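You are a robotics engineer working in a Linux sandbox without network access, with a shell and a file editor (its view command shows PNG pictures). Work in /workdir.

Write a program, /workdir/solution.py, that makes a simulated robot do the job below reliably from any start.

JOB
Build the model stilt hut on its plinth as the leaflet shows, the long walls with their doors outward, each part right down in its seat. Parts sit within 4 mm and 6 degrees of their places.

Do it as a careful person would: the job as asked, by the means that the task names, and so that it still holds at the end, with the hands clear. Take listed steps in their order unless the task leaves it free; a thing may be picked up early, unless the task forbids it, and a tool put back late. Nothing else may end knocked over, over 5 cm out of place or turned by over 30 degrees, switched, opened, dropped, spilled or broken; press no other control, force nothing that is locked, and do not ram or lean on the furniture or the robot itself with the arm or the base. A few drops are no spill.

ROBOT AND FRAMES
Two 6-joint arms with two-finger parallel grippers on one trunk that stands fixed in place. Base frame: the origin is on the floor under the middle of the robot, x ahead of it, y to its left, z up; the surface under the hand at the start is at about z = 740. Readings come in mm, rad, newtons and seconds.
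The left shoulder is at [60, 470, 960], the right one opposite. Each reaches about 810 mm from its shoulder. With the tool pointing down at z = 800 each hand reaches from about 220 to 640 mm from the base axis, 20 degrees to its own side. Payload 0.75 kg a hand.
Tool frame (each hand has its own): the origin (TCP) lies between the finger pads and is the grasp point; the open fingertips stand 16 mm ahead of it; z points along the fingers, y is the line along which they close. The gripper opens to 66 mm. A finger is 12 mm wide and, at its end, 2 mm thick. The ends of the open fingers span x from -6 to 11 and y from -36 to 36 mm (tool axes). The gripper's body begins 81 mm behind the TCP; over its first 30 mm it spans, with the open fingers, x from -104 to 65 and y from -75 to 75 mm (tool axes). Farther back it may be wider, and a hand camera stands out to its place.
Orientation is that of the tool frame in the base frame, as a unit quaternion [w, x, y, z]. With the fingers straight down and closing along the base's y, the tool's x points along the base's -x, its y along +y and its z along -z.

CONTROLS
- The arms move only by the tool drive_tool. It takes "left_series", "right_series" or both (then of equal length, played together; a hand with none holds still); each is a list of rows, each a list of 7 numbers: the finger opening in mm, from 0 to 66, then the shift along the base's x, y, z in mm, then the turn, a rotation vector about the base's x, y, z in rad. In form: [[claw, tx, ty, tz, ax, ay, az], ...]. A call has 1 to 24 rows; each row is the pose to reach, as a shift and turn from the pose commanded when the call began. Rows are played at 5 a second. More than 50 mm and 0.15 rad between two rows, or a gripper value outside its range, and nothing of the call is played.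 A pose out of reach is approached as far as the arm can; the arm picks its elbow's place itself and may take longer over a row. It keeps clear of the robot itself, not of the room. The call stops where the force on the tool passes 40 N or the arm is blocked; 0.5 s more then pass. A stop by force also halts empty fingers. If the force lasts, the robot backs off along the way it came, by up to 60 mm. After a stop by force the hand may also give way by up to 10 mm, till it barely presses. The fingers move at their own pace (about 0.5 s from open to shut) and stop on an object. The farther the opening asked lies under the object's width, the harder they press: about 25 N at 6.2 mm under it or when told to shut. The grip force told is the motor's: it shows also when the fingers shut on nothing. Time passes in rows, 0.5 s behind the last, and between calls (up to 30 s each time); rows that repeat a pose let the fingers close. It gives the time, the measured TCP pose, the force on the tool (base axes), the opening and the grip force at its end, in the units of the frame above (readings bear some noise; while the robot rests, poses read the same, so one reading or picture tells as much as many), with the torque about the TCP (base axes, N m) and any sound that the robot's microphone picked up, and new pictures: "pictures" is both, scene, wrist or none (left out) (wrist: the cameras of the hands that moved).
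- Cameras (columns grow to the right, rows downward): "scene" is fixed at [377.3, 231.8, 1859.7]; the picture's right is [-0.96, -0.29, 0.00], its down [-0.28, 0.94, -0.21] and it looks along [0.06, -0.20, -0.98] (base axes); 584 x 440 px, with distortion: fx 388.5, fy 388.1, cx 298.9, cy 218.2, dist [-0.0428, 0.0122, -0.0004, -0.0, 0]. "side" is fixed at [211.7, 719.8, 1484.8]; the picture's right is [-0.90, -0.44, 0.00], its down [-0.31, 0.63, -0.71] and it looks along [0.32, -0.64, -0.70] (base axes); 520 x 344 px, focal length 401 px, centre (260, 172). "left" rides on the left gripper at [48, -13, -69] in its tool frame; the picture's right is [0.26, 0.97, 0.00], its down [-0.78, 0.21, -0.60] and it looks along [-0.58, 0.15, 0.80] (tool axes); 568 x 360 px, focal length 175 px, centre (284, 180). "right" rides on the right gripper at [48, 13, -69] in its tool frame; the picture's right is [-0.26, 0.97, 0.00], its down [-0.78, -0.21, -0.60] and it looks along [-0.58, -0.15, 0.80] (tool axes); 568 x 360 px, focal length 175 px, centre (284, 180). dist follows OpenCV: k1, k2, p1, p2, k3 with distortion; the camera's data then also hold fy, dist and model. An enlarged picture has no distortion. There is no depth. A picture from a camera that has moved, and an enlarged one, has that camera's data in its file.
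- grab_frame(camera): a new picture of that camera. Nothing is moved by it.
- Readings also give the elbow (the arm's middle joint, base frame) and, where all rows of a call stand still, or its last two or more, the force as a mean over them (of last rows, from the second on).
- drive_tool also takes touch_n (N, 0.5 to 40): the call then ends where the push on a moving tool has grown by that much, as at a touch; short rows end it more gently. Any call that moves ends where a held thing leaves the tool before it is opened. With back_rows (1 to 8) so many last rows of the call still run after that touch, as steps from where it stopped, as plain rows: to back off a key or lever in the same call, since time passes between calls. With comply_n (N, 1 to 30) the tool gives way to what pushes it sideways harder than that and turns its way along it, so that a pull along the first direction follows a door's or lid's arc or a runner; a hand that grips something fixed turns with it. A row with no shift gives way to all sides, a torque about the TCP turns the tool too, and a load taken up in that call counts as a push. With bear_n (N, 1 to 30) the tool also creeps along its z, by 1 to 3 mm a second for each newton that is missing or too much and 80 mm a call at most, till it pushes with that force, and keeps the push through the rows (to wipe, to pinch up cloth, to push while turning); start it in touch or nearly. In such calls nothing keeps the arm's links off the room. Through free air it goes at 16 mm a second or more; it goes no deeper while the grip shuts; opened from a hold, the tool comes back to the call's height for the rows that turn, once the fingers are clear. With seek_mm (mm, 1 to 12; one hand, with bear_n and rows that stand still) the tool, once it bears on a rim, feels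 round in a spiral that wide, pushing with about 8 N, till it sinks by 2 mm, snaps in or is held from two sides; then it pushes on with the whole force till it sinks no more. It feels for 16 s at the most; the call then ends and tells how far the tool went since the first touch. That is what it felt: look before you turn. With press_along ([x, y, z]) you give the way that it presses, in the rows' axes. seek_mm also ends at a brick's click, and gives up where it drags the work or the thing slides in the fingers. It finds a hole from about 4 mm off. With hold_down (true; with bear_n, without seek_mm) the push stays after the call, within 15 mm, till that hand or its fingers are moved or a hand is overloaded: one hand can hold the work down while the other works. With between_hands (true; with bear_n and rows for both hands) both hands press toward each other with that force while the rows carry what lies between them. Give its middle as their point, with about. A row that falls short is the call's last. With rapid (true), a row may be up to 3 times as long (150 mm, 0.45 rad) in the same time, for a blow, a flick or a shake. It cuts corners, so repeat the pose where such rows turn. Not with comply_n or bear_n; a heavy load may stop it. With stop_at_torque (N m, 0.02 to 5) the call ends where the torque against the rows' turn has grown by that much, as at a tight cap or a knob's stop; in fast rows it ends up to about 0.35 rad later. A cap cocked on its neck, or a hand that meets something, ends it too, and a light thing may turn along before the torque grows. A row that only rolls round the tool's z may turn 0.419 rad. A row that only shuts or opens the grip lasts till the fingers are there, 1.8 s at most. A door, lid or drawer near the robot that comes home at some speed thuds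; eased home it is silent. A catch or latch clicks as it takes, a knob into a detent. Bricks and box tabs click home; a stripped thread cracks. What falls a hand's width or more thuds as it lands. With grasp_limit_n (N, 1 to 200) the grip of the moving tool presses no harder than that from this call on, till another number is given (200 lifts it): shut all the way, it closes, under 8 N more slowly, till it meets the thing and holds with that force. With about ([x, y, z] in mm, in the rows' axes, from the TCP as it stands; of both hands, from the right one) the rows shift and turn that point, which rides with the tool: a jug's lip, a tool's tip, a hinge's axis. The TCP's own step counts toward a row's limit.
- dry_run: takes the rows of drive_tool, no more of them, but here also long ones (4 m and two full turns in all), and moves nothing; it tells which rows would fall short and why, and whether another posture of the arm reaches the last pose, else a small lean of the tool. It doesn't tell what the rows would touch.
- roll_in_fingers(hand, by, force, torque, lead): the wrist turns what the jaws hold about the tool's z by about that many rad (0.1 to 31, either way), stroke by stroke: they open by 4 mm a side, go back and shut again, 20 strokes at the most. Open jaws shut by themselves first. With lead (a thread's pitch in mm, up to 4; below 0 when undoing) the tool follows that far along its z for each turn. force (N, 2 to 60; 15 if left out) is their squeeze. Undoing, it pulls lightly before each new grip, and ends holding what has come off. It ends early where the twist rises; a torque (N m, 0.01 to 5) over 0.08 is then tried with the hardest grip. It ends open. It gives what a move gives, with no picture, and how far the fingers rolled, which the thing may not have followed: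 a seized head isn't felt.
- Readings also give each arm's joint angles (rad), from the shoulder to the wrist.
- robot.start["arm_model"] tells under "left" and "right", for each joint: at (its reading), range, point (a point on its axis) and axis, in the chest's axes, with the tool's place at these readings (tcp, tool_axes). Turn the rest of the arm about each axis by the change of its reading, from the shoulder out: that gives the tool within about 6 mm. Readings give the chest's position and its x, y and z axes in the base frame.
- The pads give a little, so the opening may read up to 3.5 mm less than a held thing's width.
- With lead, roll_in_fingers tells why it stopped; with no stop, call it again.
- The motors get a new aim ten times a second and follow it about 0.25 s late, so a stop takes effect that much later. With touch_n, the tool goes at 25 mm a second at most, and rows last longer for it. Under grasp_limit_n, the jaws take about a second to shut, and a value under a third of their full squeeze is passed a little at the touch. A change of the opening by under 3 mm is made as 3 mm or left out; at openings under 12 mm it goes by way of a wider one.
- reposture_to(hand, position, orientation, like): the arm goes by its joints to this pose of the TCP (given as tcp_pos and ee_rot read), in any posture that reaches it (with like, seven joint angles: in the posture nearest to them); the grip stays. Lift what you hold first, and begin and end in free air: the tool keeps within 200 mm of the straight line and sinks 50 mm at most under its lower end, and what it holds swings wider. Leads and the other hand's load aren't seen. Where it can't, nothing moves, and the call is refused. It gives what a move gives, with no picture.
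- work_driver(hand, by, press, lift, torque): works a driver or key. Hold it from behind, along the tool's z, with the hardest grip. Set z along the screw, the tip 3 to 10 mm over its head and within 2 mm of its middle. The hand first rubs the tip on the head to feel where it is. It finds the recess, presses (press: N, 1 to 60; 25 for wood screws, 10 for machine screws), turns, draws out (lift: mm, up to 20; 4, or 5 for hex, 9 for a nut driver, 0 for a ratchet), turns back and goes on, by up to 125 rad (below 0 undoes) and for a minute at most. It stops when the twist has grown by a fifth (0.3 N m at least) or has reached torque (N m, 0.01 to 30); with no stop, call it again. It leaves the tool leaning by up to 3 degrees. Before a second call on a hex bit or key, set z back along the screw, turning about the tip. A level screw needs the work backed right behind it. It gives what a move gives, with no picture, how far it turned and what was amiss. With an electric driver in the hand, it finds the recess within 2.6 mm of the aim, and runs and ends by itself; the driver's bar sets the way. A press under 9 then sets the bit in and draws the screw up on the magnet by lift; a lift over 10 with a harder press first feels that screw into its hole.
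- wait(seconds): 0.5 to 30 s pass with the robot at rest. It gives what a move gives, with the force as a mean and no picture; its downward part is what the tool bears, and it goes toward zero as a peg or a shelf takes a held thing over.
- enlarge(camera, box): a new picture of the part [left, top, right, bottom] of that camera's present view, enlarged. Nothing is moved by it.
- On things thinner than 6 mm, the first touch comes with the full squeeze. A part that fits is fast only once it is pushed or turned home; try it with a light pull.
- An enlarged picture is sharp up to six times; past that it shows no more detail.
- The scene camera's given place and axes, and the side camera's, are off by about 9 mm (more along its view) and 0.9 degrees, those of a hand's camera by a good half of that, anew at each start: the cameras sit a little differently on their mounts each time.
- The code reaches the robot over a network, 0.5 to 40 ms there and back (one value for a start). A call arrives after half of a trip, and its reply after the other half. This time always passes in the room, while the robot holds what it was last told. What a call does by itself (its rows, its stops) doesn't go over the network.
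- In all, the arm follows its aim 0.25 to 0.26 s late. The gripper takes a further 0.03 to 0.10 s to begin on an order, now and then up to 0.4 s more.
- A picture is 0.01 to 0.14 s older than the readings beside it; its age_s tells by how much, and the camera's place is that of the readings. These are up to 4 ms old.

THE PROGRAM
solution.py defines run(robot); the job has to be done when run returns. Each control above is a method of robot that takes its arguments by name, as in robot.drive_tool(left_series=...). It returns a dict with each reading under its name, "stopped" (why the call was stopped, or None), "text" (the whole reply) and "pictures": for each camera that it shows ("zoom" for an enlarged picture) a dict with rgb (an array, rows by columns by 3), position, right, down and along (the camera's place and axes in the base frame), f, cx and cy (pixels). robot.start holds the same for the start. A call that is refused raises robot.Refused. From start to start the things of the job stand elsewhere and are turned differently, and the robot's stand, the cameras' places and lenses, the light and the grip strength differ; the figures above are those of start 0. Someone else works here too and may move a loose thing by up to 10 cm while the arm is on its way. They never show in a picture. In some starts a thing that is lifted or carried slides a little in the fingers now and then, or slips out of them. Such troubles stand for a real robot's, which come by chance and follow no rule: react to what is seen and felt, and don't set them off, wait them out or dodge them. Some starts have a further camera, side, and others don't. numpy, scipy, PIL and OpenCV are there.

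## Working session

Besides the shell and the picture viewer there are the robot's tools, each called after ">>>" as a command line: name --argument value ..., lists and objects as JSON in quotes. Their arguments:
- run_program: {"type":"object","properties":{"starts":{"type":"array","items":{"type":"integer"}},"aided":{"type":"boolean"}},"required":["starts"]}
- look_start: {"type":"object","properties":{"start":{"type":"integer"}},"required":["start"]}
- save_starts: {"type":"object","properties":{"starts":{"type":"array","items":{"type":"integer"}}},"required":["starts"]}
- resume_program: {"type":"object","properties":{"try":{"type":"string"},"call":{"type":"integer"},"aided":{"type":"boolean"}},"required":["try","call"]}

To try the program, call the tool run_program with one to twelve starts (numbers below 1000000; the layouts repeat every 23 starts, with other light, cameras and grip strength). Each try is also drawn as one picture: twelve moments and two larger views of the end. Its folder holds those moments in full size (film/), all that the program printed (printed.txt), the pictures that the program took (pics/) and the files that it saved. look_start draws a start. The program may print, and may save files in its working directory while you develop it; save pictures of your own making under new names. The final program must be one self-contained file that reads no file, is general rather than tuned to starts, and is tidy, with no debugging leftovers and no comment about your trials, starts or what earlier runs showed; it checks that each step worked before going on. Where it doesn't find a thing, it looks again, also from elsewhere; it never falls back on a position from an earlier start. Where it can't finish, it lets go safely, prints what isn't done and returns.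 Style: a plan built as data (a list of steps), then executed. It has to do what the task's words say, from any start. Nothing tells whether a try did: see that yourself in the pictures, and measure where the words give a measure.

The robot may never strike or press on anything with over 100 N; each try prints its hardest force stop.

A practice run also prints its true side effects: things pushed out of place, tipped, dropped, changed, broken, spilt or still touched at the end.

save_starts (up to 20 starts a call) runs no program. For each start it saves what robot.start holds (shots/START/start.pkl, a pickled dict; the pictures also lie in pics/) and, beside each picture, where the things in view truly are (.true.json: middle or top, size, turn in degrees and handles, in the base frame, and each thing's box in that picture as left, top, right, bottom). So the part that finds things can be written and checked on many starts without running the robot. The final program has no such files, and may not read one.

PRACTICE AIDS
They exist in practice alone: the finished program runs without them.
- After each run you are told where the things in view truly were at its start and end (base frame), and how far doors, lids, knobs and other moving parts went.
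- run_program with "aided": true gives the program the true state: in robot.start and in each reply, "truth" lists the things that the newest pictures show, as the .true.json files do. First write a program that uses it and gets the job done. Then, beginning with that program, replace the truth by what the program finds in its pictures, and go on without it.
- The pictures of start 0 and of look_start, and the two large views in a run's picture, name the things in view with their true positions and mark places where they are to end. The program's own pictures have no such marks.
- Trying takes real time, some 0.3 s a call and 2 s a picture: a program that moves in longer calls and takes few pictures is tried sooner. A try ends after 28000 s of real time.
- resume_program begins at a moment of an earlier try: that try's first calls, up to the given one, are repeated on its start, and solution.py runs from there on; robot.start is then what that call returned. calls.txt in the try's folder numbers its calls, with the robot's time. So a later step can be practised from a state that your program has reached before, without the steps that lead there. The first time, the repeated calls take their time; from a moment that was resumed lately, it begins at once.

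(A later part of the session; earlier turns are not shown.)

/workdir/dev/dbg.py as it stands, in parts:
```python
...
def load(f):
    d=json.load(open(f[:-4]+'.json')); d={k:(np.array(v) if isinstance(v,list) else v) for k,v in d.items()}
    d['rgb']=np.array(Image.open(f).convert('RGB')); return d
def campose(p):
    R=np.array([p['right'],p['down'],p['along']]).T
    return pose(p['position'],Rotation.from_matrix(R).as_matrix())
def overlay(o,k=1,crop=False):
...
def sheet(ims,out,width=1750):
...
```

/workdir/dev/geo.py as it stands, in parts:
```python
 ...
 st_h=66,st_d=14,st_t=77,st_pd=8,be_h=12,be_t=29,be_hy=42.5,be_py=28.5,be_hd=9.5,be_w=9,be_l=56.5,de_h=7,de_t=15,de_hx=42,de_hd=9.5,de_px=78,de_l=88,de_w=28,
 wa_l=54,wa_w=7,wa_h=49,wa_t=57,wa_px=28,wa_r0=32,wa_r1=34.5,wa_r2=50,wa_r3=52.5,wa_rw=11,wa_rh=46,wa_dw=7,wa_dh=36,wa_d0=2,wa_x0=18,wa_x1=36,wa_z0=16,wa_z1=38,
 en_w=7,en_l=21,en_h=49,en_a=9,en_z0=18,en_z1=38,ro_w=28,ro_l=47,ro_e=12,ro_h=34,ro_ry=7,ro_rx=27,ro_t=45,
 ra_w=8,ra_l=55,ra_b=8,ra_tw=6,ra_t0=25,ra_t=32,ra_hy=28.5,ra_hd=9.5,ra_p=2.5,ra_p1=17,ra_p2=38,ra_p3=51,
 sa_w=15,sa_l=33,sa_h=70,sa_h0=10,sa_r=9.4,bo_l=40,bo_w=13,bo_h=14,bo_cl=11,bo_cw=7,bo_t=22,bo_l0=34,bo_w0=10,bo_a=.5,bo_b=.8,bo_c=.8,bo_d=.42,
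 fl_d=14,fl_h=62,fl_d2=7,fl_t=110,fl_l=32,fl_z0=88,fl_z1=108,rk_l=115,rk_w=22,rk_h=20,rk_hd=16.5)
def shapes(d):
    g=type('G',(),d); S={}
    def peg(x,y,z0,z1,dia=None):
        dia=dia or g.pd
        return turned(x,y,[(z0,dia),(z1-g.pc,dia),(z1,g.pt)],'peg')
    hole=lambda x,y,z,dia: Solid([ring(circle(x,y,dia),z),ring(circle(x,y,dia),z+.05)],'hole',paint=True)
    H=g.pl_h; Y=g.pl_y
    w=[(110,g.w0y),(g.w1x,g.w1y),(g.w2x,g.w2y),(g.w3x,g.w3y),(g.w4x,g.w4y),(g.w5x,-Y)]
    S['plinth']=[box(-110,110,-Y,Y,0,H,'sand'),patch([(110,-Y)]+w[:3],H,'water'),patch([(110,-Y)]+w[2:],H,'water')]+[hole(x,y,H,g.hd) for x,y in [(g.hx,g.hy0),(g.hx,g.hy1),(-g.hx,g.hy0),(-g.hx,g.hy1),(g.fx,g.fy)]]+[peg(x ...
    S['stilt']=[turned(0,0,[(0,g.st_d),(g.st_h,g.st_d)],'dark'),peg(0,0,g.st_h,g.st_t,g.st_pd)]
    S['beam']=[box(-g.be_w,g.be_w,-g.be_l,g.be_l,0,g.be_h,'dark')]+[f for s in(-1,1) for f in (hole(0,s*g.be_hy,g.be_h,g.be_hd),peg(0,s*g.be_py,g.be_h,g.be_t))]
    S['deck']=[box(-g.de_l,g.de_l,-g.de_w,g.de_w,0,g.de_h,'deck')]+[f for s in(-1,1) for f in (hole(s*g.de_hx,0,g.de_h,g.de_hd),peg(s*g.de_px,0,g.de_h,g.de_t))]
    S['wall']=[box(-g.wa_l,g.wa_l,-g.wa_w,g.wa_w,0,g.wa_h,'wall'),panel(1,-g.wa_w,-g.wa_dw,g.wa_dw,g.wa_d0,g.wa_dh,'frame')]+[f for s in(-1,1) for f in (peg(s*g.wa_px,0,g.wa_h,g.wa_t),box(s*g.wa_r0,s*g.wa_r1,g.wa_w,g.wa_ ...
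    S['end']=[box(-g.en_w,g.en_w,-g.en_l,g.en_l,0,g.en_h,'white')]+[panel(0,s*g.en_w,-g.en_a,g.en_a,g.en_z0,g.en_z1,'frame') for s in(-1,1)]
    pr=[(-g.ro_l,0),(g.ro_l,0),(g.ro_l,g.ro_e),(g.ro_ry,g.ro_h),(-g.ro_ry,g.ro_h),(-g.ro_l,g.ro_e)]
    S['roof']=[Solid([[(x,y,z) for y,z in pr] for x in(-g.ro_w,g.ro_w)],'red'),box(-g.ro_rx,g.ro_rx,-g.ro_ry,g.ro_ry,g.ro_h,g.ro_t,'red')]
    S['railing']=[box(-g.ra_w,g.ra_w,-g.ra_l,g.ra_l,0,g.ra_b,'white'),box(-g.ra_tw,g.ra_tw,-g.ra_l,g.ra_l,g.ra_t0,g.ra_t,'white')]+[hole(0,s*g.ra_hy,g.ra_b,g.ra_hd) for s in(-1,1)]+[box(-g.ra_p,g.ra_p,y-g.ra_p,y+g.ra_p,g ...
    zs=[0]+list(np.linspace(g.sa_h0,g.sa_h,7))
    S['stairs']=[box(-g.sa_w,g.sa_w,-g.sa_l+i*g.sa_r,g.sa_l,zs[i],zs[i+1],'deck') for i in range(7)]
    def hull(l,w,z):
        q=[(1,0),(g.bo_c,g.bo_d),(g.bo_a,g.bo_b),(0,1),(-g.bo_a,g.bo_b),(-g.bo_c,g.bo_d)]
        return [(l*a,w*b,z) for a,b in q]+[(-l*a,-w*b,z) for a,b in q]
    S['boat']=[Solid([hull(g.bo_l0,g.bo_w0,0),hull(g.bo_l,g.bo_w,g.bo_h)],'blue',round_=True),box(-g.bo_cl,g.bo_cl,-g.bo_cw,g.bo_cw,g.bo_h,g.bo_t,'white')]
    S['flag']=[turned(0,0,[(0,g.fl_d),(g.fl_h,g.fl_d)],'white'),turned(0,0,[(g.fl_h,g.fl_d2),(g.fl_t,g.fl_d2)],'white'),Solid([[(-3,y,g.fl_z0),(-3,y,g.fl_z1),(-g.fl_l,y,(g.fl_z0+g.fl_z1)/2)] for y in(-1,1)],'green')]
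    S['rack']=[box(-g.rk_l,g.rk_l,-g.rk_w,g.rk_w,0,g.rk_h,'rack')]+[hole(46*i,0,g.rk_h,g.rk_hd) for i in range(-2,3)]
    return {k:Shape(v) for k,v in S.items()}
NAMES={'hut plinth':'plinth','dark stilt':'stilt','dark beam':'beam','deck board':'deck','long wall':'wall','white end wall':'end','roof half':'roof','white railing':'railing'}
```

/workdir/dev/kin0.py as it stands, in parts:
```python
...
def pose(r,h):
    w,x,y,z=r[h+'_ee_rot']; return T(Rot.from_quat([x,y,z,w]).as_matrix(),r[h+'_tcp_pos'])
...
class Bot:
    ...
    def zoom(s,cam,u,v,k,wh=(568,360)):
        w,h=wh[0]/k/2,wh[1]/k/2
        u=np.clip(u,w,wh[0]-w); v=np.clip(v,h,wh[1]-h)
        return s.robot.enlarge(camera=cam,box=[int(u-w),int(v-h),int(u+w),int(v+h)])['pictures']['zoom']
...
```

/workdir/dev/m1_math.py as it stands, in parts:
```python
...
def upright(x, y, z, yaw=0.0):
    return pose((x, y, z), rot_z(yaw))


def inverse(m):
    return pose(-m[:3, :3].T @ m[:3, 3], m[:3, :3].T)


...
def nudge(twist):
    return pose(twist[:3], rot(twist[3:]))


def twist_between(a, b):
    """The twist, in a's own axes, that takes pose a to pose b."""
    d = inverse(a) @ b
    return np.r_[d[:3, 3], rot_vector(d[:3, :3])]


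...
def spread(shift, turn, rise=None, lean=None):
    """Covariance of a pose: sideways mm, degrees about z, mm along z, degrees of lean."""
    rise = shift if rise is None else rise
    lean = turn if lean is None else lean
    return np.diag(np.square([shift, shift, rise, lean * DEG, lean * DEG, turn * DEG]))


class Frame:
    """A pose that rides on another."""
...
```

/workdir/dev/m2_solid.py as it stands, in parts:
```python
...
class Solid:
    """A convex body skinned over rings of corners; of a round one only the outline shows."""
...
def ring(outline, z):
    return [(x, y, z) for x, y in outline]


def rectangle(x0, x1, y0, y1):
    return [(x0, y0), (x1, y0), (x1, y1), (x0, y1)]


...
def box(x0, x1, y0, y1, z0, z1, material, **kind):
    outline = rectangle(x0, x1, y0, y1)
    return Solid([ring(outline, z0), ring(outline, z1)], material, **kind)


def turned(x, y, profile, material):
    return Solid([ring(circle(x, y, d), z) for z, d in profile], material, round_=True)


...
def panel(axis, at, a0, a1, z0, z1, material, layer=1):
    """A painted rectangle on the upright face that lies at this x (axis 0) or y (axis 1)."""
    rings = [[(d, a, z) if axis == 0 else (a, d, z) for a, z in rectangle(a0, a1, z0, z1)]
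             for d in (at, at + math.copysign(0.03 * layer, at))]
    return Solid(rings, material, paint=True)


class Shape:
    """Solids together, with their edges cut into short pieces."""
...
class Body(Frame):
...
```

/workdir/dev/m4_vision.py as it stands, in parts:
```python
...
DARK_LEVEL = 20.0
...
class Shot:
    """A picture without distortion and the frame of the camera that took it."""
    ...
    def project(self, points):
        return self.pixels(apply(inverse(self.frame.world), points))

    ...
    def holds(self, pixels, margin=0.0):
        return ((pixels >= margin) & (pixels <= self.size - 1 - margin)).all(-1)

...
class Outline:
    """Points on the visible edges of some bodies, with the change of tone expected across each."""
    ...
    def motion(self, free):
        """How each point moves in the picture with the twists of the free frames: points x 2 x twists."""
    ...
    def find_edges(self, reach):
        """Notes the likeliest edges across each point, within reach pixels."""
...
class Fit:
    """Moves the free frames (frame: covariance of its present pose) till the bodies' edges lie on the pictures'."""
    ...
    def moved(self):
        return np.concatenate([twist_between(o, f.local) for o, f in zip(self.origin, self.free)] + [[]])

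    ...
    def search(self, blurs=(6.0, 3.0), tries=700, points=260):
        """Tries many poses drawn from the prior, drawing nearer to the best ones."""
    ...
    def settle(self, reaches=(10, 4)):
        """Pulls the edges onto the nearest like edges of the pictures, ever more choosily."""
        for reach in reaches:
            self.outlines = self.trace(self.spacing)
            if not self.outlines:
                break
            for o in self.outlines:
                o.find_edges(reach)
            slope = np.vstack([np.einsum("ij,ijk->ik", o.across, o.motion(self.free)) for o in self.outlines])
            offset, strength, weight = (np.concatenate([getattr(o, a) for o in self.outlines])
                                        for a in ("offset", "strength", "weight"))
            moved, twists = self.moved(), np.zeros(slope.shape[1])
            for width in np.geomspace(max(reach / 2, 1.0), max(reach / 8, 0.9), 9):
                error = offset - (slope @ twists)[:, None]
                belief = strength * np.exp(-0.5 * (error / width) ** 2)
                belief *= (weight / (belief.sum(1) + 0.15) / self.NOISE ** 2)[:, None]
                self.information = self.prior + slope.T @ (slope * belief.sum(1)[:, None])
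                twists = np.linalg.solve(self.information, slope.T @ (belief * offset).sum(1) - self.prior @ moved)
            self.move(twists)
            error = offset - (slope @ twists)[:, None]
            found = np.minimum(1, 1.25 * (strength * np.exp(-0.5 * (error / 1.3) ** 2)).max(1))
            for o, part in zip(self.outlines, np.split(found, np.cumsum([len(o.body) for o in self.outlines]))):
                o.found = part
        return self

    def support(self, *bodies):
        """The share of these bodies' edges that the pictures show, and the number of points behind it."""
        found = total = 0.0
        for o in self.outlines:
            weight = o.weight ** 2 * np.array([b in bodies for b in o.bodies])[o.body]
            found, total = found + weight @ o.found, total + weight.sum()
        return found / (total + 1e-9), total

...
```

>>> run_program --starts '[0]'

```text
start 0: the program ran to its end; ended at 435 s after 315 calls; force stops 0; side effects: none; picture: runs/006_start0/film.png
truly, at the start (base frame, mm): hut plinth middle [528.0, 5.0, 755.0], turned -97.0 degrees; dark stilt middle [375.0, 269.0, 782.0], turned -91.0 degrees; dark stilt middle [375.0, 223.0, 782.0], turned -91.0 degrees; dark stilt middle [374.0, 177.0, 782.0], turned -91.0 degrees; dark stilt middle [373.0, 131.0, 782.0], turned -91.0 degrees; dark beam middle [488.0, 177.0, 754.0], turned -97.0 degrees; deck board middle [517.0, 262.0, 747.0], turned -4.0 degrees; long wall middle [375.0, -175.0, 768.0], turned 78.0 degrees; white end wall middle [498.0, -164.0, 764.0], turned -135.0 degrees; roof half middle [602.0, -194.0, 762.0], turned -87.0 degrees; white railing middle [689.0, -417.0, 756.0], turned 160.0 degrees; dark beam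 middle [360.0, -13.0, 754.0], turned 170.0 degrees; deck board middle [592.0, 412.0, 747.0], turned 15.0 degrees; long wall middle [428.0, -211.0, 768.0], turned -101.0 degrees; white end wall middle [607.0, -291.0, 764.0], turned 130.0 degrees; roof half middle [708.0, -296.0, 762.0], turned 72.0 degrees
truly, at the end (base frame, mm): hut plinth middle [528.0, 5.0, 755.0], turned -97.0 degrees; dark stilt middle [375.0, 269.0, 782.0], turned -91.0 degrees; dark stilt middle [375.0, 223.0, 782.0], turned -91.0 degrees; dark stilt middle [374.0, 177.0, 782.0], turned -91.0 degrees; dark stilt middle [373.0, 131.0, 782.0], turned -91.0 degrees; dark beam middle [488.0, 177.0, 754.0], turned -97.0 degrees; deck board middle [517.0, 262.0, 747.0], turned -4.0 degrees; long wall middle [375.0, -175.0, 768.0], turned 78.0 degrees; white end wall middle [498.0, -164.0, 764.0], turned -135.0 degrees; roof half middle [602.0, -194.0, 762.0], turned -87.0 degrees; white railing middle [689.0, -417.0, 756.0], turned 160.0 degrees; dark beam middle [360.0, -13.0, 754.0], turned 170.0 degrees; deck board middle [592.0, 412.0, 747.0], turned 15.0 degrees; long wall middle [428.0, -211.0, 768.0], turned -101.0 degrees; white end wall middle [607.0, -291.0, 764.0], turned 130.0 degrees; roof half middle [708.0, -296.0, 762.0], turned 72.0 degrees
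66 ['plinth', 'plinth', 'plinth', 'rack', 'rack', 'rack', 'rack', 'rack', 'beam', 'beam', 'beam', 'beam', 'beam', 'deck', 'deck', 'deck', 'deck', 'deck', 'stairs', 'stairs', 'stairs', 'stairs', 'flag', 'flag', 'flag', 'flag', 'flag', 'finger', 'finger', 'finger', 'finger', 'plinth', 'wall', 'wall', 'wall', 'wall', 'wall', 'end', 'end', 'end', 'end', 'end', 'roof', 'roof', 'roof', 'roof', 'railing', 'railing', 'railing', 'railing', 'railing', 'boat', 'boat', 'boat', 'boat', 'boat', 'finger', 'finger', 'finger', 'finger', 'outside', 'outside', 'outside', 'outside', 'outside', 'outside']
```

```bash
cd /workdir; cat > dev/t2.py <<'E'
from dbg import *
V=pickle.load(open('runs/006_start0/views.pkl','rb'))
sheet([V[i]['pics'][1]['rgb'] for i in (27,30)]+[V[30]['pics'][2]['rgb']]+[V[i]['pics'][0]['rgb'] for i in range(60,66)],'v/a.png')
sheet([V[i]['pics'][k]['rgb'] for i,k in ((19,1),(22,1),(23,1),(33,2),(35,1),(42,2),(47,2),(51,2),(52,2))],'v/b.png')
E
python3 dev/t2.py
```

```text
(no output)
```

View /workdir/v/a.png

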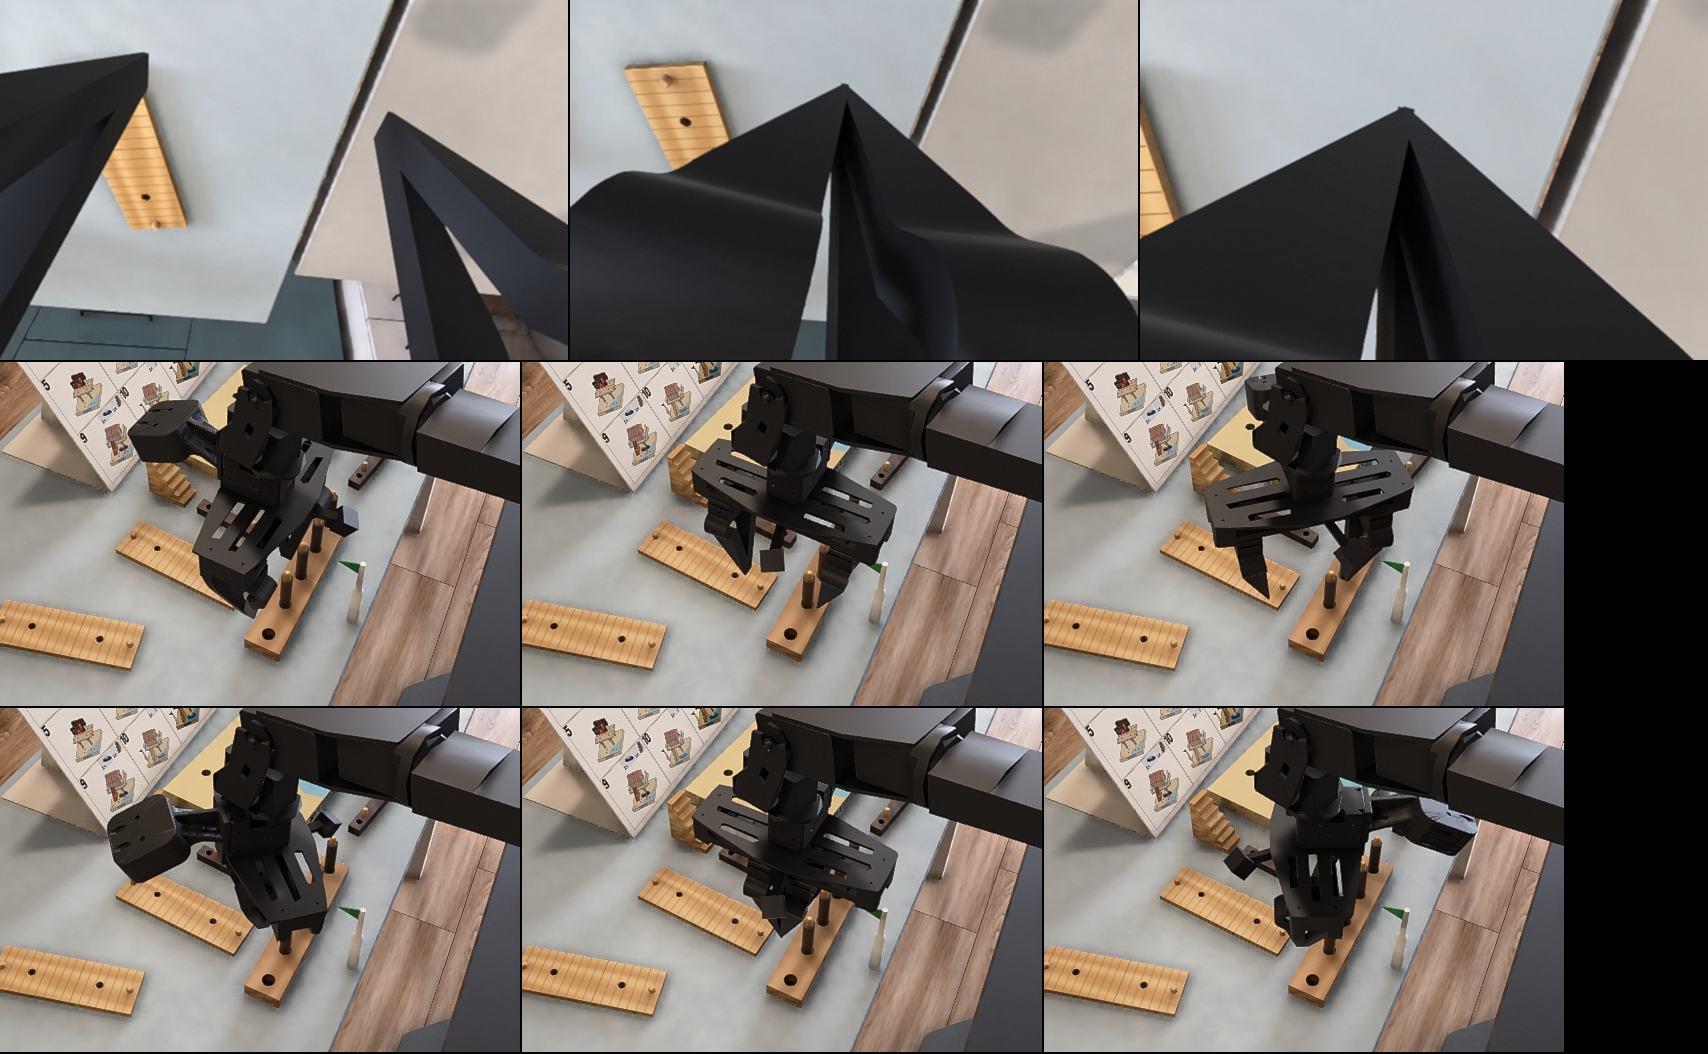

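View /workdir/v/b.png

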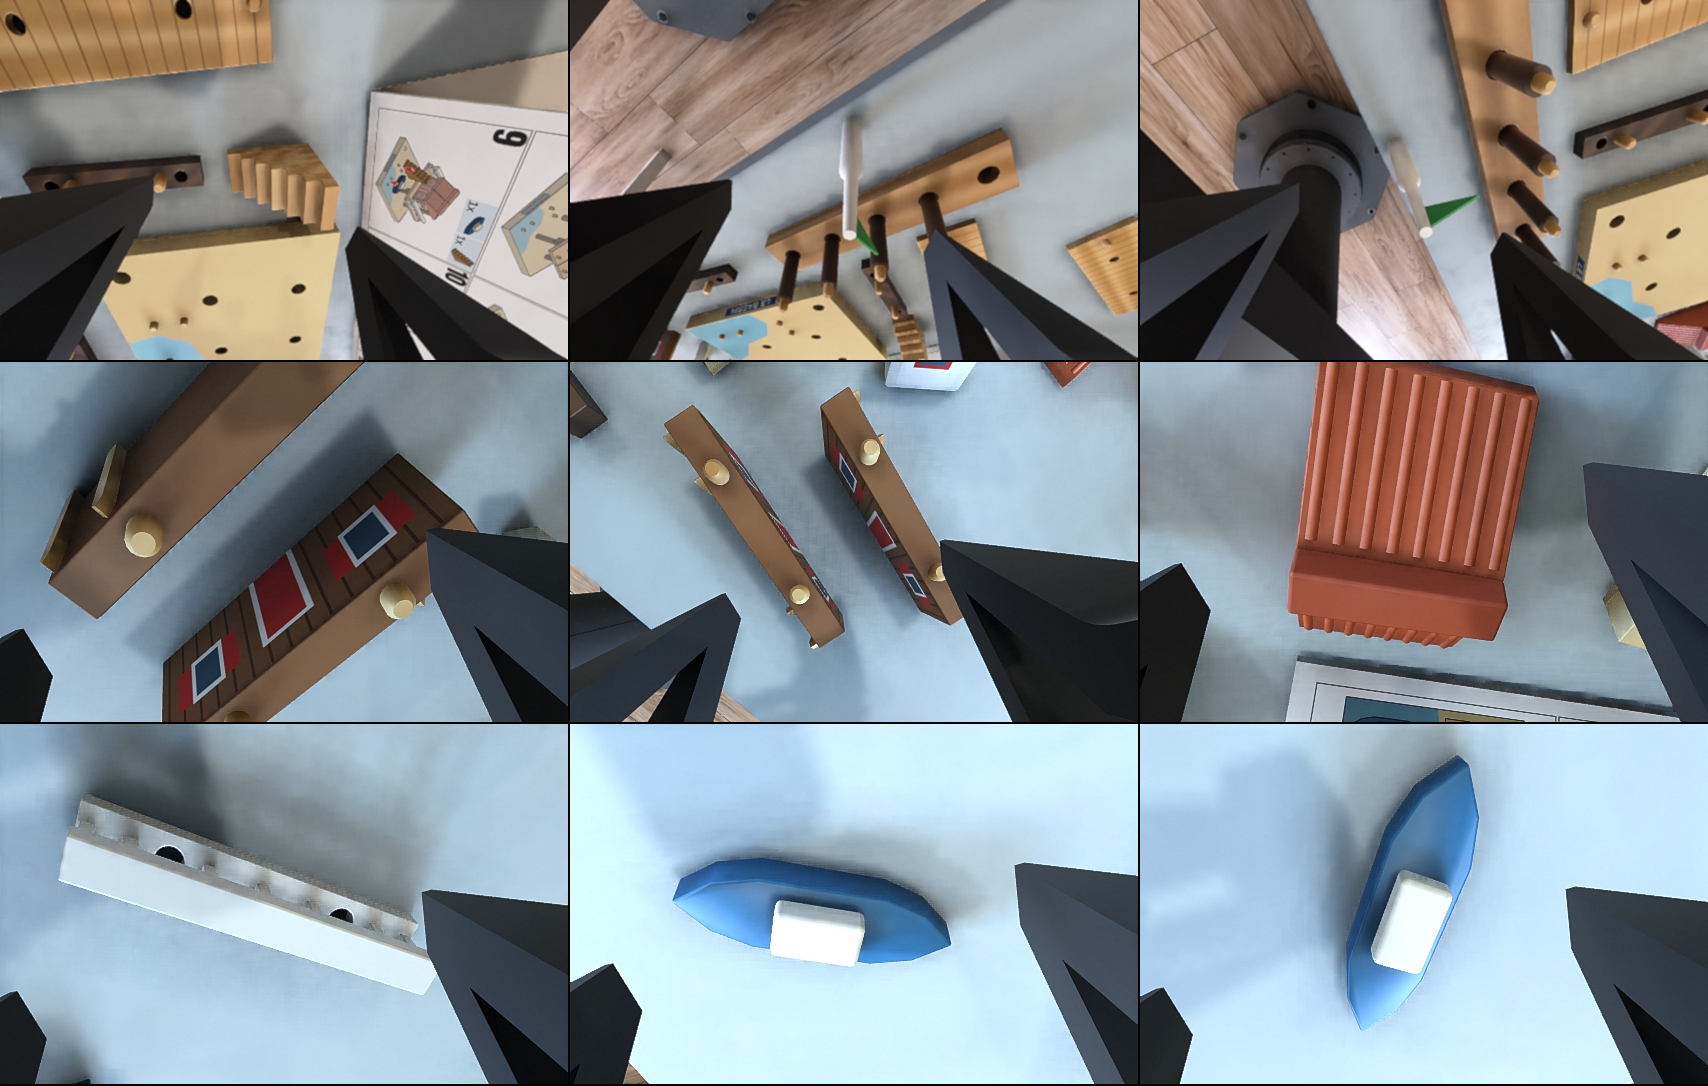

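```bash
cd /workdir; python3 - <<'E'
import re
s=open('dev/geo.py').read()
s=s.replace("D=dict(","D=dict(cx=-3.5,fi_x0=-6,fi_x1=6,fi_t=2,fi_X0=-14,fi_X1=16,fi_T=20,fi_y=0,fi_Y=0,fi_o0=-14,fi_o1=16,fi_z=16,fl_h2=68,wa_s0=14,wa_s1=44,wa_di=5.5,wa_dhi=36,wa_pi=2,wa_rh2=44,bo_l1=36,bo_w1=10,bo_h1=17,")
s=s.replace("[(g.hx,g.hy0),(g.hx,g.hy1),(-g.hx,g.hy0),(-g.hx,g.hy1),","[(g.cx+g.hx,g.hy0),(g.cx+g.hx,g.hy1),(g.cx-g.hx,g.hy0),(g.cx-g.hx,g.hy1),")
s=s.replace("panel(1,-g.wa_w,-g.wa_dw,g.wa_dw,g.wa_d0,g.wa_dh,'frame')]","panel(1,-g.wa_w,-g.wa_dw,g.wa_dw,g.wa_d0,g.wa_dh,'white'),panel(1,-g.wa_w,-g.wa_di,g.wa_di,g.wa_d0,g.wa_dhi,'frame',2)]")
s=s.replace("panel(1,-g.wa_w,s*g.wa_x0,s*g.wa_x1,g.wa_z0,g.wa_z1,'frame'))]","panel(1,-g.wa_w,s*g.wa_s0,s*g.wa_s1,g.wa_z0,g.wa_z1,'frame'),panel(1,-g.wa_w,s*g.wa_x0,s*g.wa_x1,g.wa_z0,g.wa_z1,'white',2),panel(1,-g.wa_w,s*(g.wa_x0+g.wa_pi),s*(g.wa_x1-g.wa_pi),g.wa_z0+g.wa_pi,g.wa_z1-g.wa_pi,'pane',3))]")
s=s.replace("wa_dw=7,wa_dh=36,wa_d0=2,wa_x0=18,wa_x1=36","wa_dw=8,wa_dh=38,wa_d0=0.5,wa_x0=24,wa_x1=40").replace("wa_s0=14,wa_s1=44","wa_s0=19,wa_s1=45")
s=s.replace("turned(0,0,[(0,g.fl_d),(g.fl_h,g.fl_d)],'white'),turned(0,0,[(g.fl_h,","turned(0,0,[(0,g.fl_d),(g.fl_h,g.fl_d),(g.fl_h2,g.fl_d2)],'white'),turned(0,0,[(g.fl_h2,")
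s=s.replace("hull(g.bo_l,g.bo_w,g.bo_h)],'blue',round_=True),box(-g.bo_cl,g.bo_cl,-g.bo_cw,g.bo_cw,g.bo_h,","hull(g.bo_l,g.bo_w,g.bo_h)],'blue',round_=True),box(-g.bo_cl,g.bo_cl,-g.bo_cw,g.bo_cw,g.bo_h,").replace("bo_l=40,bo_w=13","bo_l=47,bo_w=14").replace("bo_l0=34,bo_w0=10","bo_l0=44,bo_w0=12").replace("rk_l=115","rk_l=110")
s=s.replace("    return {k:Shape","""    for sg in (-1,1):
        tip=[(g.fi_x0,sg*g.fi_y,g.fi_z),(g.fi_x1,sg*g.fi_y,g.fi_z),(g.fi_x1,sg*g.fi_t,g.fi_z),(g.fi_x0,sg*g.fi_t,g.fi_z)]
        root=[(g.fi_X0,sg*g.fi_Y,-24),(g.fi_X1,sg*g.fi_Y,-24),(g.fi_o1,sg*g.fi_T,-24),(g.fi_o0,sg*g.fi_T,-24)]
        S['finger%d'%sg]=[Solid([tip,root],'black'),Solid([[(x,y,-23.5) for x,y,z in root],ring(rectangle(-24,24,0,sg*40),-81)],'black',drawn=False)]
    return {k:Shape""")
open('dev/geo.py','w').write(s)
E
cat > dev/t3.py <<'E'
from dbg import *
import geo,time,kin0
S=geo.shapes(geo.D)
tr=json.load(open('shots/0/pics/000_scene.true.json'))['things']
B=[]
for t in tr:
    k=geo.NAMES[t['name']]; M=upright(*t['centre'][:2],t['foot_top_z'][0],t['yaw']*DEG)
    if k=='wall': M=M@pose((0,-2,0))
    B.append(Body(k,S[k],M))
for k,M in (('rack',upright(374.8,223,740,-91*DEG)),('stairs',upright(594,162,740,-98*DEG)),('boat',upright(465,-508,740,63.7*DEG)),('flag',upright(301,244,740,math.pi)),('railing',upright(543,-390.6,740,75*DEG))):
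    B.append(Body(k,S[k],M))
table=Body('table',Shape([box(280,850,-650,600,720,740,'table',drawn=False)]),np.eye(4))
table=Body('table',Shape([box(280,850,-650,600,720,740,'table')]),np.eye(4))
P=[load(f) for f in sorted(glob.glob('runs/004_start0/pics/*zoom.png'))]
cams=[Frame(M) for M in pickle.load(open('v/cams.pkl','rb'))]
shots=[Shot(p,cams[i//20]) for i,p in enumerate(P)]
for b in B[-4:]:
    ids=[i for i,s in enumerate(shots) if s.holds(s.project(b.local[:3,3]),50)]
    f=Fit([(shots[i],[b]) for i in ids],{b:spread(3,4,.01,.01)},B+[table]).search((6.,3.)).settle((8,4)); print(b.name,f.moved().round(2),f.support(b))
groups=[dict(free=[cams[0]],shots=shots[:20],fingers=[]),dict(free=[cams[1]],shots=shots[20:],fingers=[])]
V=pickle.load(open('runs/006_start0/views.pkl','rb'))
mounts={}
for h in ('left','right'):
    L=[inverse(kin0.pose(v['r'],h))@campose(v['pics'][0]) for v in V[:60] if v['h']==h]
    mounts[h]=Frame(pose(np.mean([m[:3,3] for m in L],0),Rotation.from_matrix([m[:3,:3] for m in L]).mean().as_matrix()))
    print(h,mounts[h].local.round(4),np.std([m[:3,3] for m in L],0))
for v in V[:60]:
    h=v['h']; cam=Frame(campose(v['pics'][0])); hand=Frame(inverse(mounts[h].local),cam)
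    g=v['r'][h+'_grip_width']
    fg=[Body('finger%d'%s,S['finger%d'%s],pose((0,s*g/2,0)),hand) for s in(-1,1)]
    sh=[Shot(p,cam) for p in v['pics']]
    if v['name']!='finger':
        f=Fit([(sh[0],B)],{cam:spread(7,3)},fg+[table]).search((10.,5.,2.5)).settle((10,5))
        f.views=[(s,B) for s in sh]; f.settle((8,4))
        print(v['name'],h,f.moved()[:3].round(1),(f.moved()[3:]/DEG).round(1),np.round(f.support(*B),2))
        ok=f.support(*B)[0]>.42
    else: ok=True
    if ok: groups.append(dict(free=[cam],shots=sh,fingers=fg,h=h,hand=hand,name=v['name'],r=v['r'],cmd=v['cmd'],read=campose(v['pics'][0])))
for g in groups:
    for s in g['shots']: s.slopes={}; s.tone=None
pickle.dump((B,table,groups,geo.D),open('v/bundle.pkl','wb'))
E
time python3 dev/t3.py
```

```text
stairs [ 0.35 -1.29 -0.    0.   -0.    0.02] (np.float64(0.5555993424028383), np.float64(602.8000000000002))
boat [-1.22 -1.2  -0.    0.    0.   -0.05] (np.float64(0.47308931758097206), np.float64(485.36))
flag [ 1.99  0.05  0.    0.    0.   -0.01] (np.float64(0.5237195184324117), np.float64(247.24))
railing [-0.02 -0.1  -0.   -0.   -0.   -0.  ] (np.float64(0.8013057519919389), np.float64(452.32))
left [[ 2.56500e-01 -7.75600e-01 -5.76800e-01  4.77032e+01]
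 [ 9.66600e-01  2.05600e-01  1.53300e-01 -1.27984e+01]
 [-3.00000e-04 -5.96800e-01  8.02400e-01 -6.86983e+01]
 [ 0.00000e+00  0.00000e+00  0.00000e+00  1.00000e+00]] [0.60077895 0.58358041 0.2028343 ]
right [[-2.55500e-01 -7.75700e-01 -5.77000e-01  4.78457e+01]
 [ 9.66800e-01 -2.05000e-01 -1.52400e-01  1.27327e+01]
 [-1.00000e-04 -5.96800e-01  8.02400e-01 -6.99561e+01]
 [ 0.00000e+00  0.00000e+00  0.00000e+00  1.00000e+00]] [0.5480673  0.53234361 0.16247323]
plinth left [-1.1 -7.9 -0.2] [-2.4 -0.2  3.4] [7.00000e-01 1.85628e+03]
plinth left [4.2 1.  3.7] [ 0.9 -0.3  3. ] [7.00000e-01 1.43516e+03]
plinth left [14.8  1.4  1.8] [ 1.1 -2.4  2.8] [7.50000e-01 1.98004e+03]
rack left [ 2.2 -3.7 -0.9] [-2.  -1.2  3.8] [7.40000e-01 2.55484e+03]
rack left [6.2 2.4 1.3] [ 0.8 -0.8  3.9] [7.80000e-01 2.37472e+03]
rack left [ 6.9 -9.4 -3.9] [-2.1 -3.1  2.2] [7.30000e-01 2.23176e+03]
rack left [15.4  1.1 -1.1] [ 0.7 -2.4  3.6] [7.90000e-01 2.49584e+03]
rack left [12.5 -4.8 -3.6] [-0.3 -3.6  1.3] [8.20000e-01 1.96404e+03]
beam left [ 1.2 -4.8 -0.6] [-2.1 -0.9  3.7] [7.8000e-01 2.3574e+03]
beam left [6.3 2.5 1.4] [ 1.  -0.9  3.7] [7.60000e-01 2.37184e+03]
beam left [  6.9 -10.2  -4. ] [-2.2 -2.8  2.1] [7.90000e-01 2.28844e+03]
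beam left [15.3  0.6  0.1] [ 0.6 -2.5  3.3] [7.80000e-01 2.64352e+03]
beam left [12.1 -7.8 -1.2] [-0.8 -3.1  0.4] [7.00000e-01 2.26092e+03]
deck left [ 2.  -6.6 -0.6] [-2.3 -1.2  3.9] [7.9000e-01 1.5258e+03]
deck left [3.4 1.1 1.2] [ 0.6 -0.5  4.3] [7.60000e-01 1.64704e+03]
deck left [ 7.4 -9.1 -3.5] [-2.1 -2.8  2.5] [7.30000e-01 1.79476e+03]
deck left [15.1  1.   0.1] [ 0.5 -2.4  3.6] [8.00000e-01 2.27796e+03]
deck left [13.3 -5.5 -1.1] [-0.5 -3.7  0.9] [7.50000e-01 1.60544e+03]
stairs left [-0.2 -6.9 -0.4] [-2.3 -0.1  3.7] [6.70000e-01 1.51388e+03]
stairs left [4.2 1.2 2. ] [ 1.  -0.4  3.3] [7.10000e-01 1.59544e+03]
stairs left [  7.  -11.8  -3.2] [-2.8 -2.3  1.7] [7.3000e-01 1.7066e+03]
stairs left [14.8  0.2  0.3] [ 0.5 -2.5  2.8] [7.0000e-01 1.9826e+03]
flag left [ 2.4 -0.2 -1.6] [-1.6 -1.4  3.7] [7.20000e-01 1.92596e+03]
flag left [7.  2.  0.9] [ 0.6 -0.9  3.9] [7.20000e-01 1.82828e+03]
flag left [ 5.9 -8.3 -5.1] [-1.9 -3.1  2.3] [7.3000e-01 1.6148e+03]
flag left [14.6 -0.  -2.2] [ 0.6 -2.3  3.6] [7.50000e-01 1.45804e+03]
flag left [12.3 -5.2 -1.9] [ 0.2 -3.7  1.1] [7.20000e-01 1.10336e+03]
plinth right [10.3 -3.3 10.5] [-1.7  1.4 -2.2] [7.00000e-01 1.20908e+03]
wall right [ 4.  -2.2  7.8] [ 1.   1.3 -2.9] [6.0000e-01 2.4738e+03]
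wall right [ 6.8 -2.3  9.8] [-0.9  0.5 -3.2] [6.90000e-01 2.20056e+03]
wall right [ 5.8 -3.4  6.8] [ 0.8  2.6 -2.1] [7.7000e-01 2.1704e+03]
wall right [ 6.5 -3.2 11. ] [-1.3  2.2 -2.4] [7.20000e-01 1.98724e+03]
wall right [ 7.1 -3.4  7.4] [-0.5  3.  -1.6] [6.70000e-01 2.27676e+03]
end right [ 5.3 -2.9  6.9] [ 0.7  1.1 -3.1] [6.40000e-01 1.85792e+03]
end right [ 5.4 -4.2  8.9] [-1.5  1.1 -3.3] [6.90000e-01 1.67448e+03]
end right [ 5.9 -2.4  5.4] [ 0.8  2.6 -2.1] [6.7000e-01 2.2446e+03]
end right [ 5.3 -4.   8.2] [-1.8  2.6 -2.5] [6.40000e-01 1.57668e+03]
end right [ 6.4 -4.2  6.4] [-0.9  3.  -1.5] [6.60000e-01 1.67428e+03]
roof right [ 2.6 -6.   4.4] [-1.   2.  -2.9] [6.50000e-01 1.17804e+03]
roof right [ 5.2 -0.6  6.6] [-0.6  1.4 -2.5] [7.8000e-01 1.0684e+03]
roof right [ 6.8 -2.   4.3] [ 0.8  2.  -2.2] [7.00000e-01 1.41432e+03]
roof right [ 5.9 -1.2  7.1] [-0.8  2.5 -2.4] [6.40000e-01 1.28184e+03]
railing right [ 6.4 -2.3  6.3] [ 0.6  1.3 -2.9] [  0.76 752.8 ]
railing right [ 6.6 -3.5  6.8] [-1.1  0.9 -2.9] [  0.77 497.88]
railing right [ 5.5 -1.3  5.4] [ 0.7  2.7 -1.8] [7.70000e-01 1.05968e+03]
railing right [11.1 -6.3  1.9] [-2.6  0.3 -2.9] [5.3000e-01 6.8536e+02]
railing right [ 5.5 -1.5  6.1] [-0.6  2.8 -1.3] [7.100e-01 8.718e+02]
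boat right [ 0.4 -8.3 14.3] [-0.6  3.  -2.4] [  0.57 544.4 ]
boat right [-7.8 -4.6 17.3] [ 0.1  5.3 -0.6] [  0.57 525.44]
boat right [ 6.3 -2.7 14.8] [-0.2  2.7 -2.2] [6.5000e-01 9.6188e+02]
boat right [ 0.  -6.  11.4] [-1.5  1.9 -0.6] [5.30e-01 5.89e+02]
boat right [ 4.1 -3.  14.3] [-1.2  1.8 -1.6] [5.4000e-01 7.7656e+02]
real	0m14.775s
user	0m12.787s
sys	0m2.931s
```

```bash
cd /workdir; cat > dev/t4.py <<'E'
from dbg import *
import geo,time,kin0,sys
B,table,groups,D=pickle.load(open(sys.argv[1],'rb'))
for k,v in geo.D.items(): D.setdefault(k,v)
for a in sys.argv[3:]: k,v=a.split('='); D[k]=float(v)
D={k:D[k] for k in geo.D}
fixed=['fi_z','fi_y']
keys=[k for k in D if k not in fixed]
sig={k:(.05 if k in('bo_a','bo_b','bo_c','bo_d') else 2.) for k in keys}
mount={h:np.zeros(6) for h in('left','right')}
hands={h:[g for g in groups if g.get('h')==h] for h in mount}
nom={'left':np.array([[.2565,-.7756,-.5768,47.70],[.9666,.2056,.1533,-12.80],[0,-.5968,.8024,-68.70],[0,0,0,1]]),'right':np.array([[-.2560,-.7757,-.577,47.85],[.9667,-.2052,-.1528,12.75],[0,-.5968,.8024,-69.96],[0,0,0,1]])}
for it,(reach,width) in enumerate(eval(sys.argv[2])):
    S=geo.shapes(D)
    for b in B+[f for g in groups for f in g['fingers']]: b.shape=S[b.name]
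    dS={}
    for k in keys:
        e=dict(D); e[k]+=1e-3; S2=geo.shapes(e)
        for n in S:
            a=(S2[n].first-S[n].first)/1e-3; c=(S2[n].last-S[n].last)/1e-3
            if abs(a).max()>1e-6: dS.setdefault(n,[]).append((keys.index(k),a,c))
    nk=len(keys); nb=len(B); n=nk+6*nb+12+6*len(groups)
    H=np.zeros((n,n)); r=np.zeros(n); tot=fnd=0; sq=0
    for gi,g in enumerate(groups):
        for s in g['shots']:
            s.tone=np.log(s.rgb.astype(np.float32)+DARK_LEVEL)
            isf=g.get('name')=='finger'
            o=Outline(s,(g['fingers'] if isf else B+g['fingers']),[table] if not isf else [],5.)
            if not len(o.body): continue
            o.find_edges(reach); s.slopes={}; s.tone=None
            free=B+[g.get('hand',Frame(np.eye(4))),g['free'][0]]
            J=np.einsum('ij,ijk->ik',o.across,o.motion(free))
            Jb=np.einsum('ij,ijk->ik',o.across,o.motion(o.bodies))
            JD=np.zeros((len(J),nk))
            for bi,b in enumerate(o.bodies):
                rows=np.flatnonzero(o.body==bi)
                if not len(rows): continue
                sh=b.shape; e=sh.edge[o.piece[rows]]; v=sh.last[e]-sh.first[e]
                t=(((o.local[rows]-sh.first[e])*v).sum(1)/(v*v).sum(1))[:,None]
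                for ki,a,c in dS.get(b.name,[]): JD[rows,ki]=((a[e]*(1-t)+c[e]*t)*Jb[rows,6*bi:6*bi+3]).sum(1)
            J=np.c_[JD,J]
            hi=nk+6*nb+(6 if g.get('h')=='right' else 0)
            idx=np.r_[np.arange(nk+6*nb),hi+np.arange(6),nk+6*nb+12+6*gi+np.arange(6)]
            bel=o.strength*np.exp(-.5*(o.offset/width)**2); bel*=(o.weight/(bel.sum(1)+.15))[:,None]
            if not isf: bel[o.body>=nb]*=.05
            H[np.ix_(idx,idx)]+=J.T@(J*bel.sum(1)[:,None]); r[idx]+=J.T@(bel*o.offset).sum(1)
            tot+=o.weight.sum(); fnd+=bel.sum(); sq+=(bel*o.offset**2).sum()
    pr=np.r_[[1/sig[k]**2 for k in keys],np.tile([1/4,1/4,1e6,1e10,1e10,1e3],nb),np.tile([1,1,1,1e4,1e4,1e4],2),np.tile([1e-2]*3+[1e2]*3,len(groups))]
    pr[nk:nk+6]=1e10
    x=np.linalg.solve(H+np.diag(pr),r)
    for k,v in zip(keys,x): D[k]+=v
    for i,b in enumerate(B): b.local=b.local@nudge(x[nk+6*i:nk+6*i+6])
    for j,h in enumerate(mount):
        for g in hands[h]: g['hand'].local=g['hand'].local@nudge(x[nk+6*nb+6*j:][:6])
    for gi,g in enumerate(groups): g['free'][0].local=g['free'][0].local@nudge(x[nk+6*nb+12+6*gi:][:6])
    print(it,round(fnd/tot,3),round((sq/fnd)**.5,3))
print(' '.join(f'{k}={v:.2f}' for k,v in D.items()))
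for h in mount: print(h,twist_between(nom[h],inverse(hands[h][0]['hand'].local)).round(3))
S=geo.shapes(D)
for b in B+[f for g in groups for f in g['fingers']]: b.shape=S[b.name]
pickle.dump((B,table,groups,D),open('v/bundle2.pkl','wb'))
E
cat > dev/t5.py <<'E'
from dbg import *
import sys
B,table,groups,D=pickle.load(open('v/bundle2.pkl','rb'))
ims=[]
for a in sys.argv[1:]:
    nm,i,k=a.split(','); g=[g for g in groups if g.get('name')==nm][int(i)]; s=g['shots'][int(k)]
    s.tone=np.log(s.rgb.astype(np.float32)+DARK_LEVEL)
    f=Fit([(s,B*(nm!='finger')+g['fingers'])],{},[table]).settle((4,)); ims.append(overlay(f.outlines[0]))
sheet(ims,'v/a.png')
E
time python3 dev/t4.py v/bundle.pkl "[(14,6),(14,6),(12,5),(10,4),(8,3),(8,3),(6,2),(6,2),(4,1.5),(4,1.5)]"; python3 dev/t5.py finger,0,1 finger,2,1 finger,5,0 wall,1,2 roof,0,2 railing,1,2 boat,0,2 flag,1,2 stairs,1,2
```

```text
0 0.721 3.556
1 0.73 3.262
2 0.726 2.743
3 0.718 2.238
4 0.707 1.735
5 0.706 1.692
6 0.685 1.207
7 0.685 1.141
8 0.671 0.882
9 0.672 0.851
cx=-4.54 fi_x0=-5.52 fi_x1=6.01 fi_t=4.51 fi_X0=-20.16 fi_X1=16.17 fi_T=27.14 fi_y=0.00 fi_Y=4.81 fi_o0=-12.81 fi_o1=15.49 fi_z=16.00 fl_h2=68.84 wa_s0=18.42 wa_s1=45.47 wa_di=7.37 wa_dhi=36.90 wa_pi=1.94 wa_rh2=44.00 bo_l1=36.00 bo_w1=10.00 bo_h1=17.00 pl_h=24.17 pl_y=102.51 hx=42.04 hy0=-14.63 hy1=69.53 hd=14.17 bx0=39.88 bx1=71.91 by=-70.57 sx=-24.39 sy0=-42.71 sy1=-70.73 fx=-87.51 fy=-80.72 ph=6.83 pd=7.91 pc=2.37 pt=5.72 w0y=12.51 w1x=83.20 w1y=-0.08 w2x=57.20 w2y=-32.45 w3x=13.46 w3y=-44.77 w4x=-5.92 w4y=-73.15 w5x=0.87 st_h=66.00 st_d=13.51 st_t=76.79 st_pd=8.13 be_h=13.62 be_t=29.40 be_hy=42.10 be_py=28.61 be_hd=8.41 be_w=8.89 be_l=56.50 de_h=7.63 de_t=14.80 de_hx=42.09 de_hd=8.40 de_px=79.32 de_l=88.19 de_w=28.16 wa_l=53.86 wa_w=7.05 wa_h=49.76 wa_t=57.27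 wa_px=28.61 wa_r0=30.84 wa_r1=34.19 wa_r2=49.91 wa_r3=52.33 wa_rw=10.43 wa_rh=46.81 wa_dw=9.84 wa_dh=39.43 wa_d0=0.43 wa_x0=24.72 wa_x1=39.15 wa_z0=17.06 wa_z1=37.85 en_w=6.92 en_l=20.61 en_h=48.93 en_a=8.99 en_z0=17.17 en_z1=37.25 ro_w=27.84 ro_l=47.29 ro_e=8.25 ro_h=33.69 ro_ry=6.77 ro_rx=27.64 ro_t=44.24 ra_w=7.90 ra_l=54.97 ra_b=7.48 ra_tw=5.93 ra_t0=24.30 ra_t=31.69 ra_hy=28.58 ra_hd=8.50 ra_p=2.14 ra_p1=17.06 ra_p2=40.25 ra_p3=52.42 sa_w=15.00 sa_l=29.96 sa_h=69.06 sa_h0=9.93 sa_r=8.65 bo_l=45.87 bo_w=12.99 bo_h=14.11 bo_cl=13.81 bo_cw=7.79 bo_t=23.10 bo_l0=45.87 bo_w0=12.68 bo_a=0.44 bo_b=1.00 bo_c=0.74 bo_d=0.68 fl_d=13.76 fl_h=60.49 fl_d2=6.59 fl_t=111.85 fl_l=29.92 fl_z0=93.39 fl_z1=108.89 rk_l=110.18 rk_w=22.09 rk_h=17.64 rk_hd=15.61
left [-13.11   -6.64    3.139  -0.048   0.159   0.043]
right [ 2.682e+00 -9.202e+00 -5.300e-02 -9.500e-02 -8.000e-03  3.400e-02]
real	1m4.894s
user	1m38.593s
sys	0m4.156s
```

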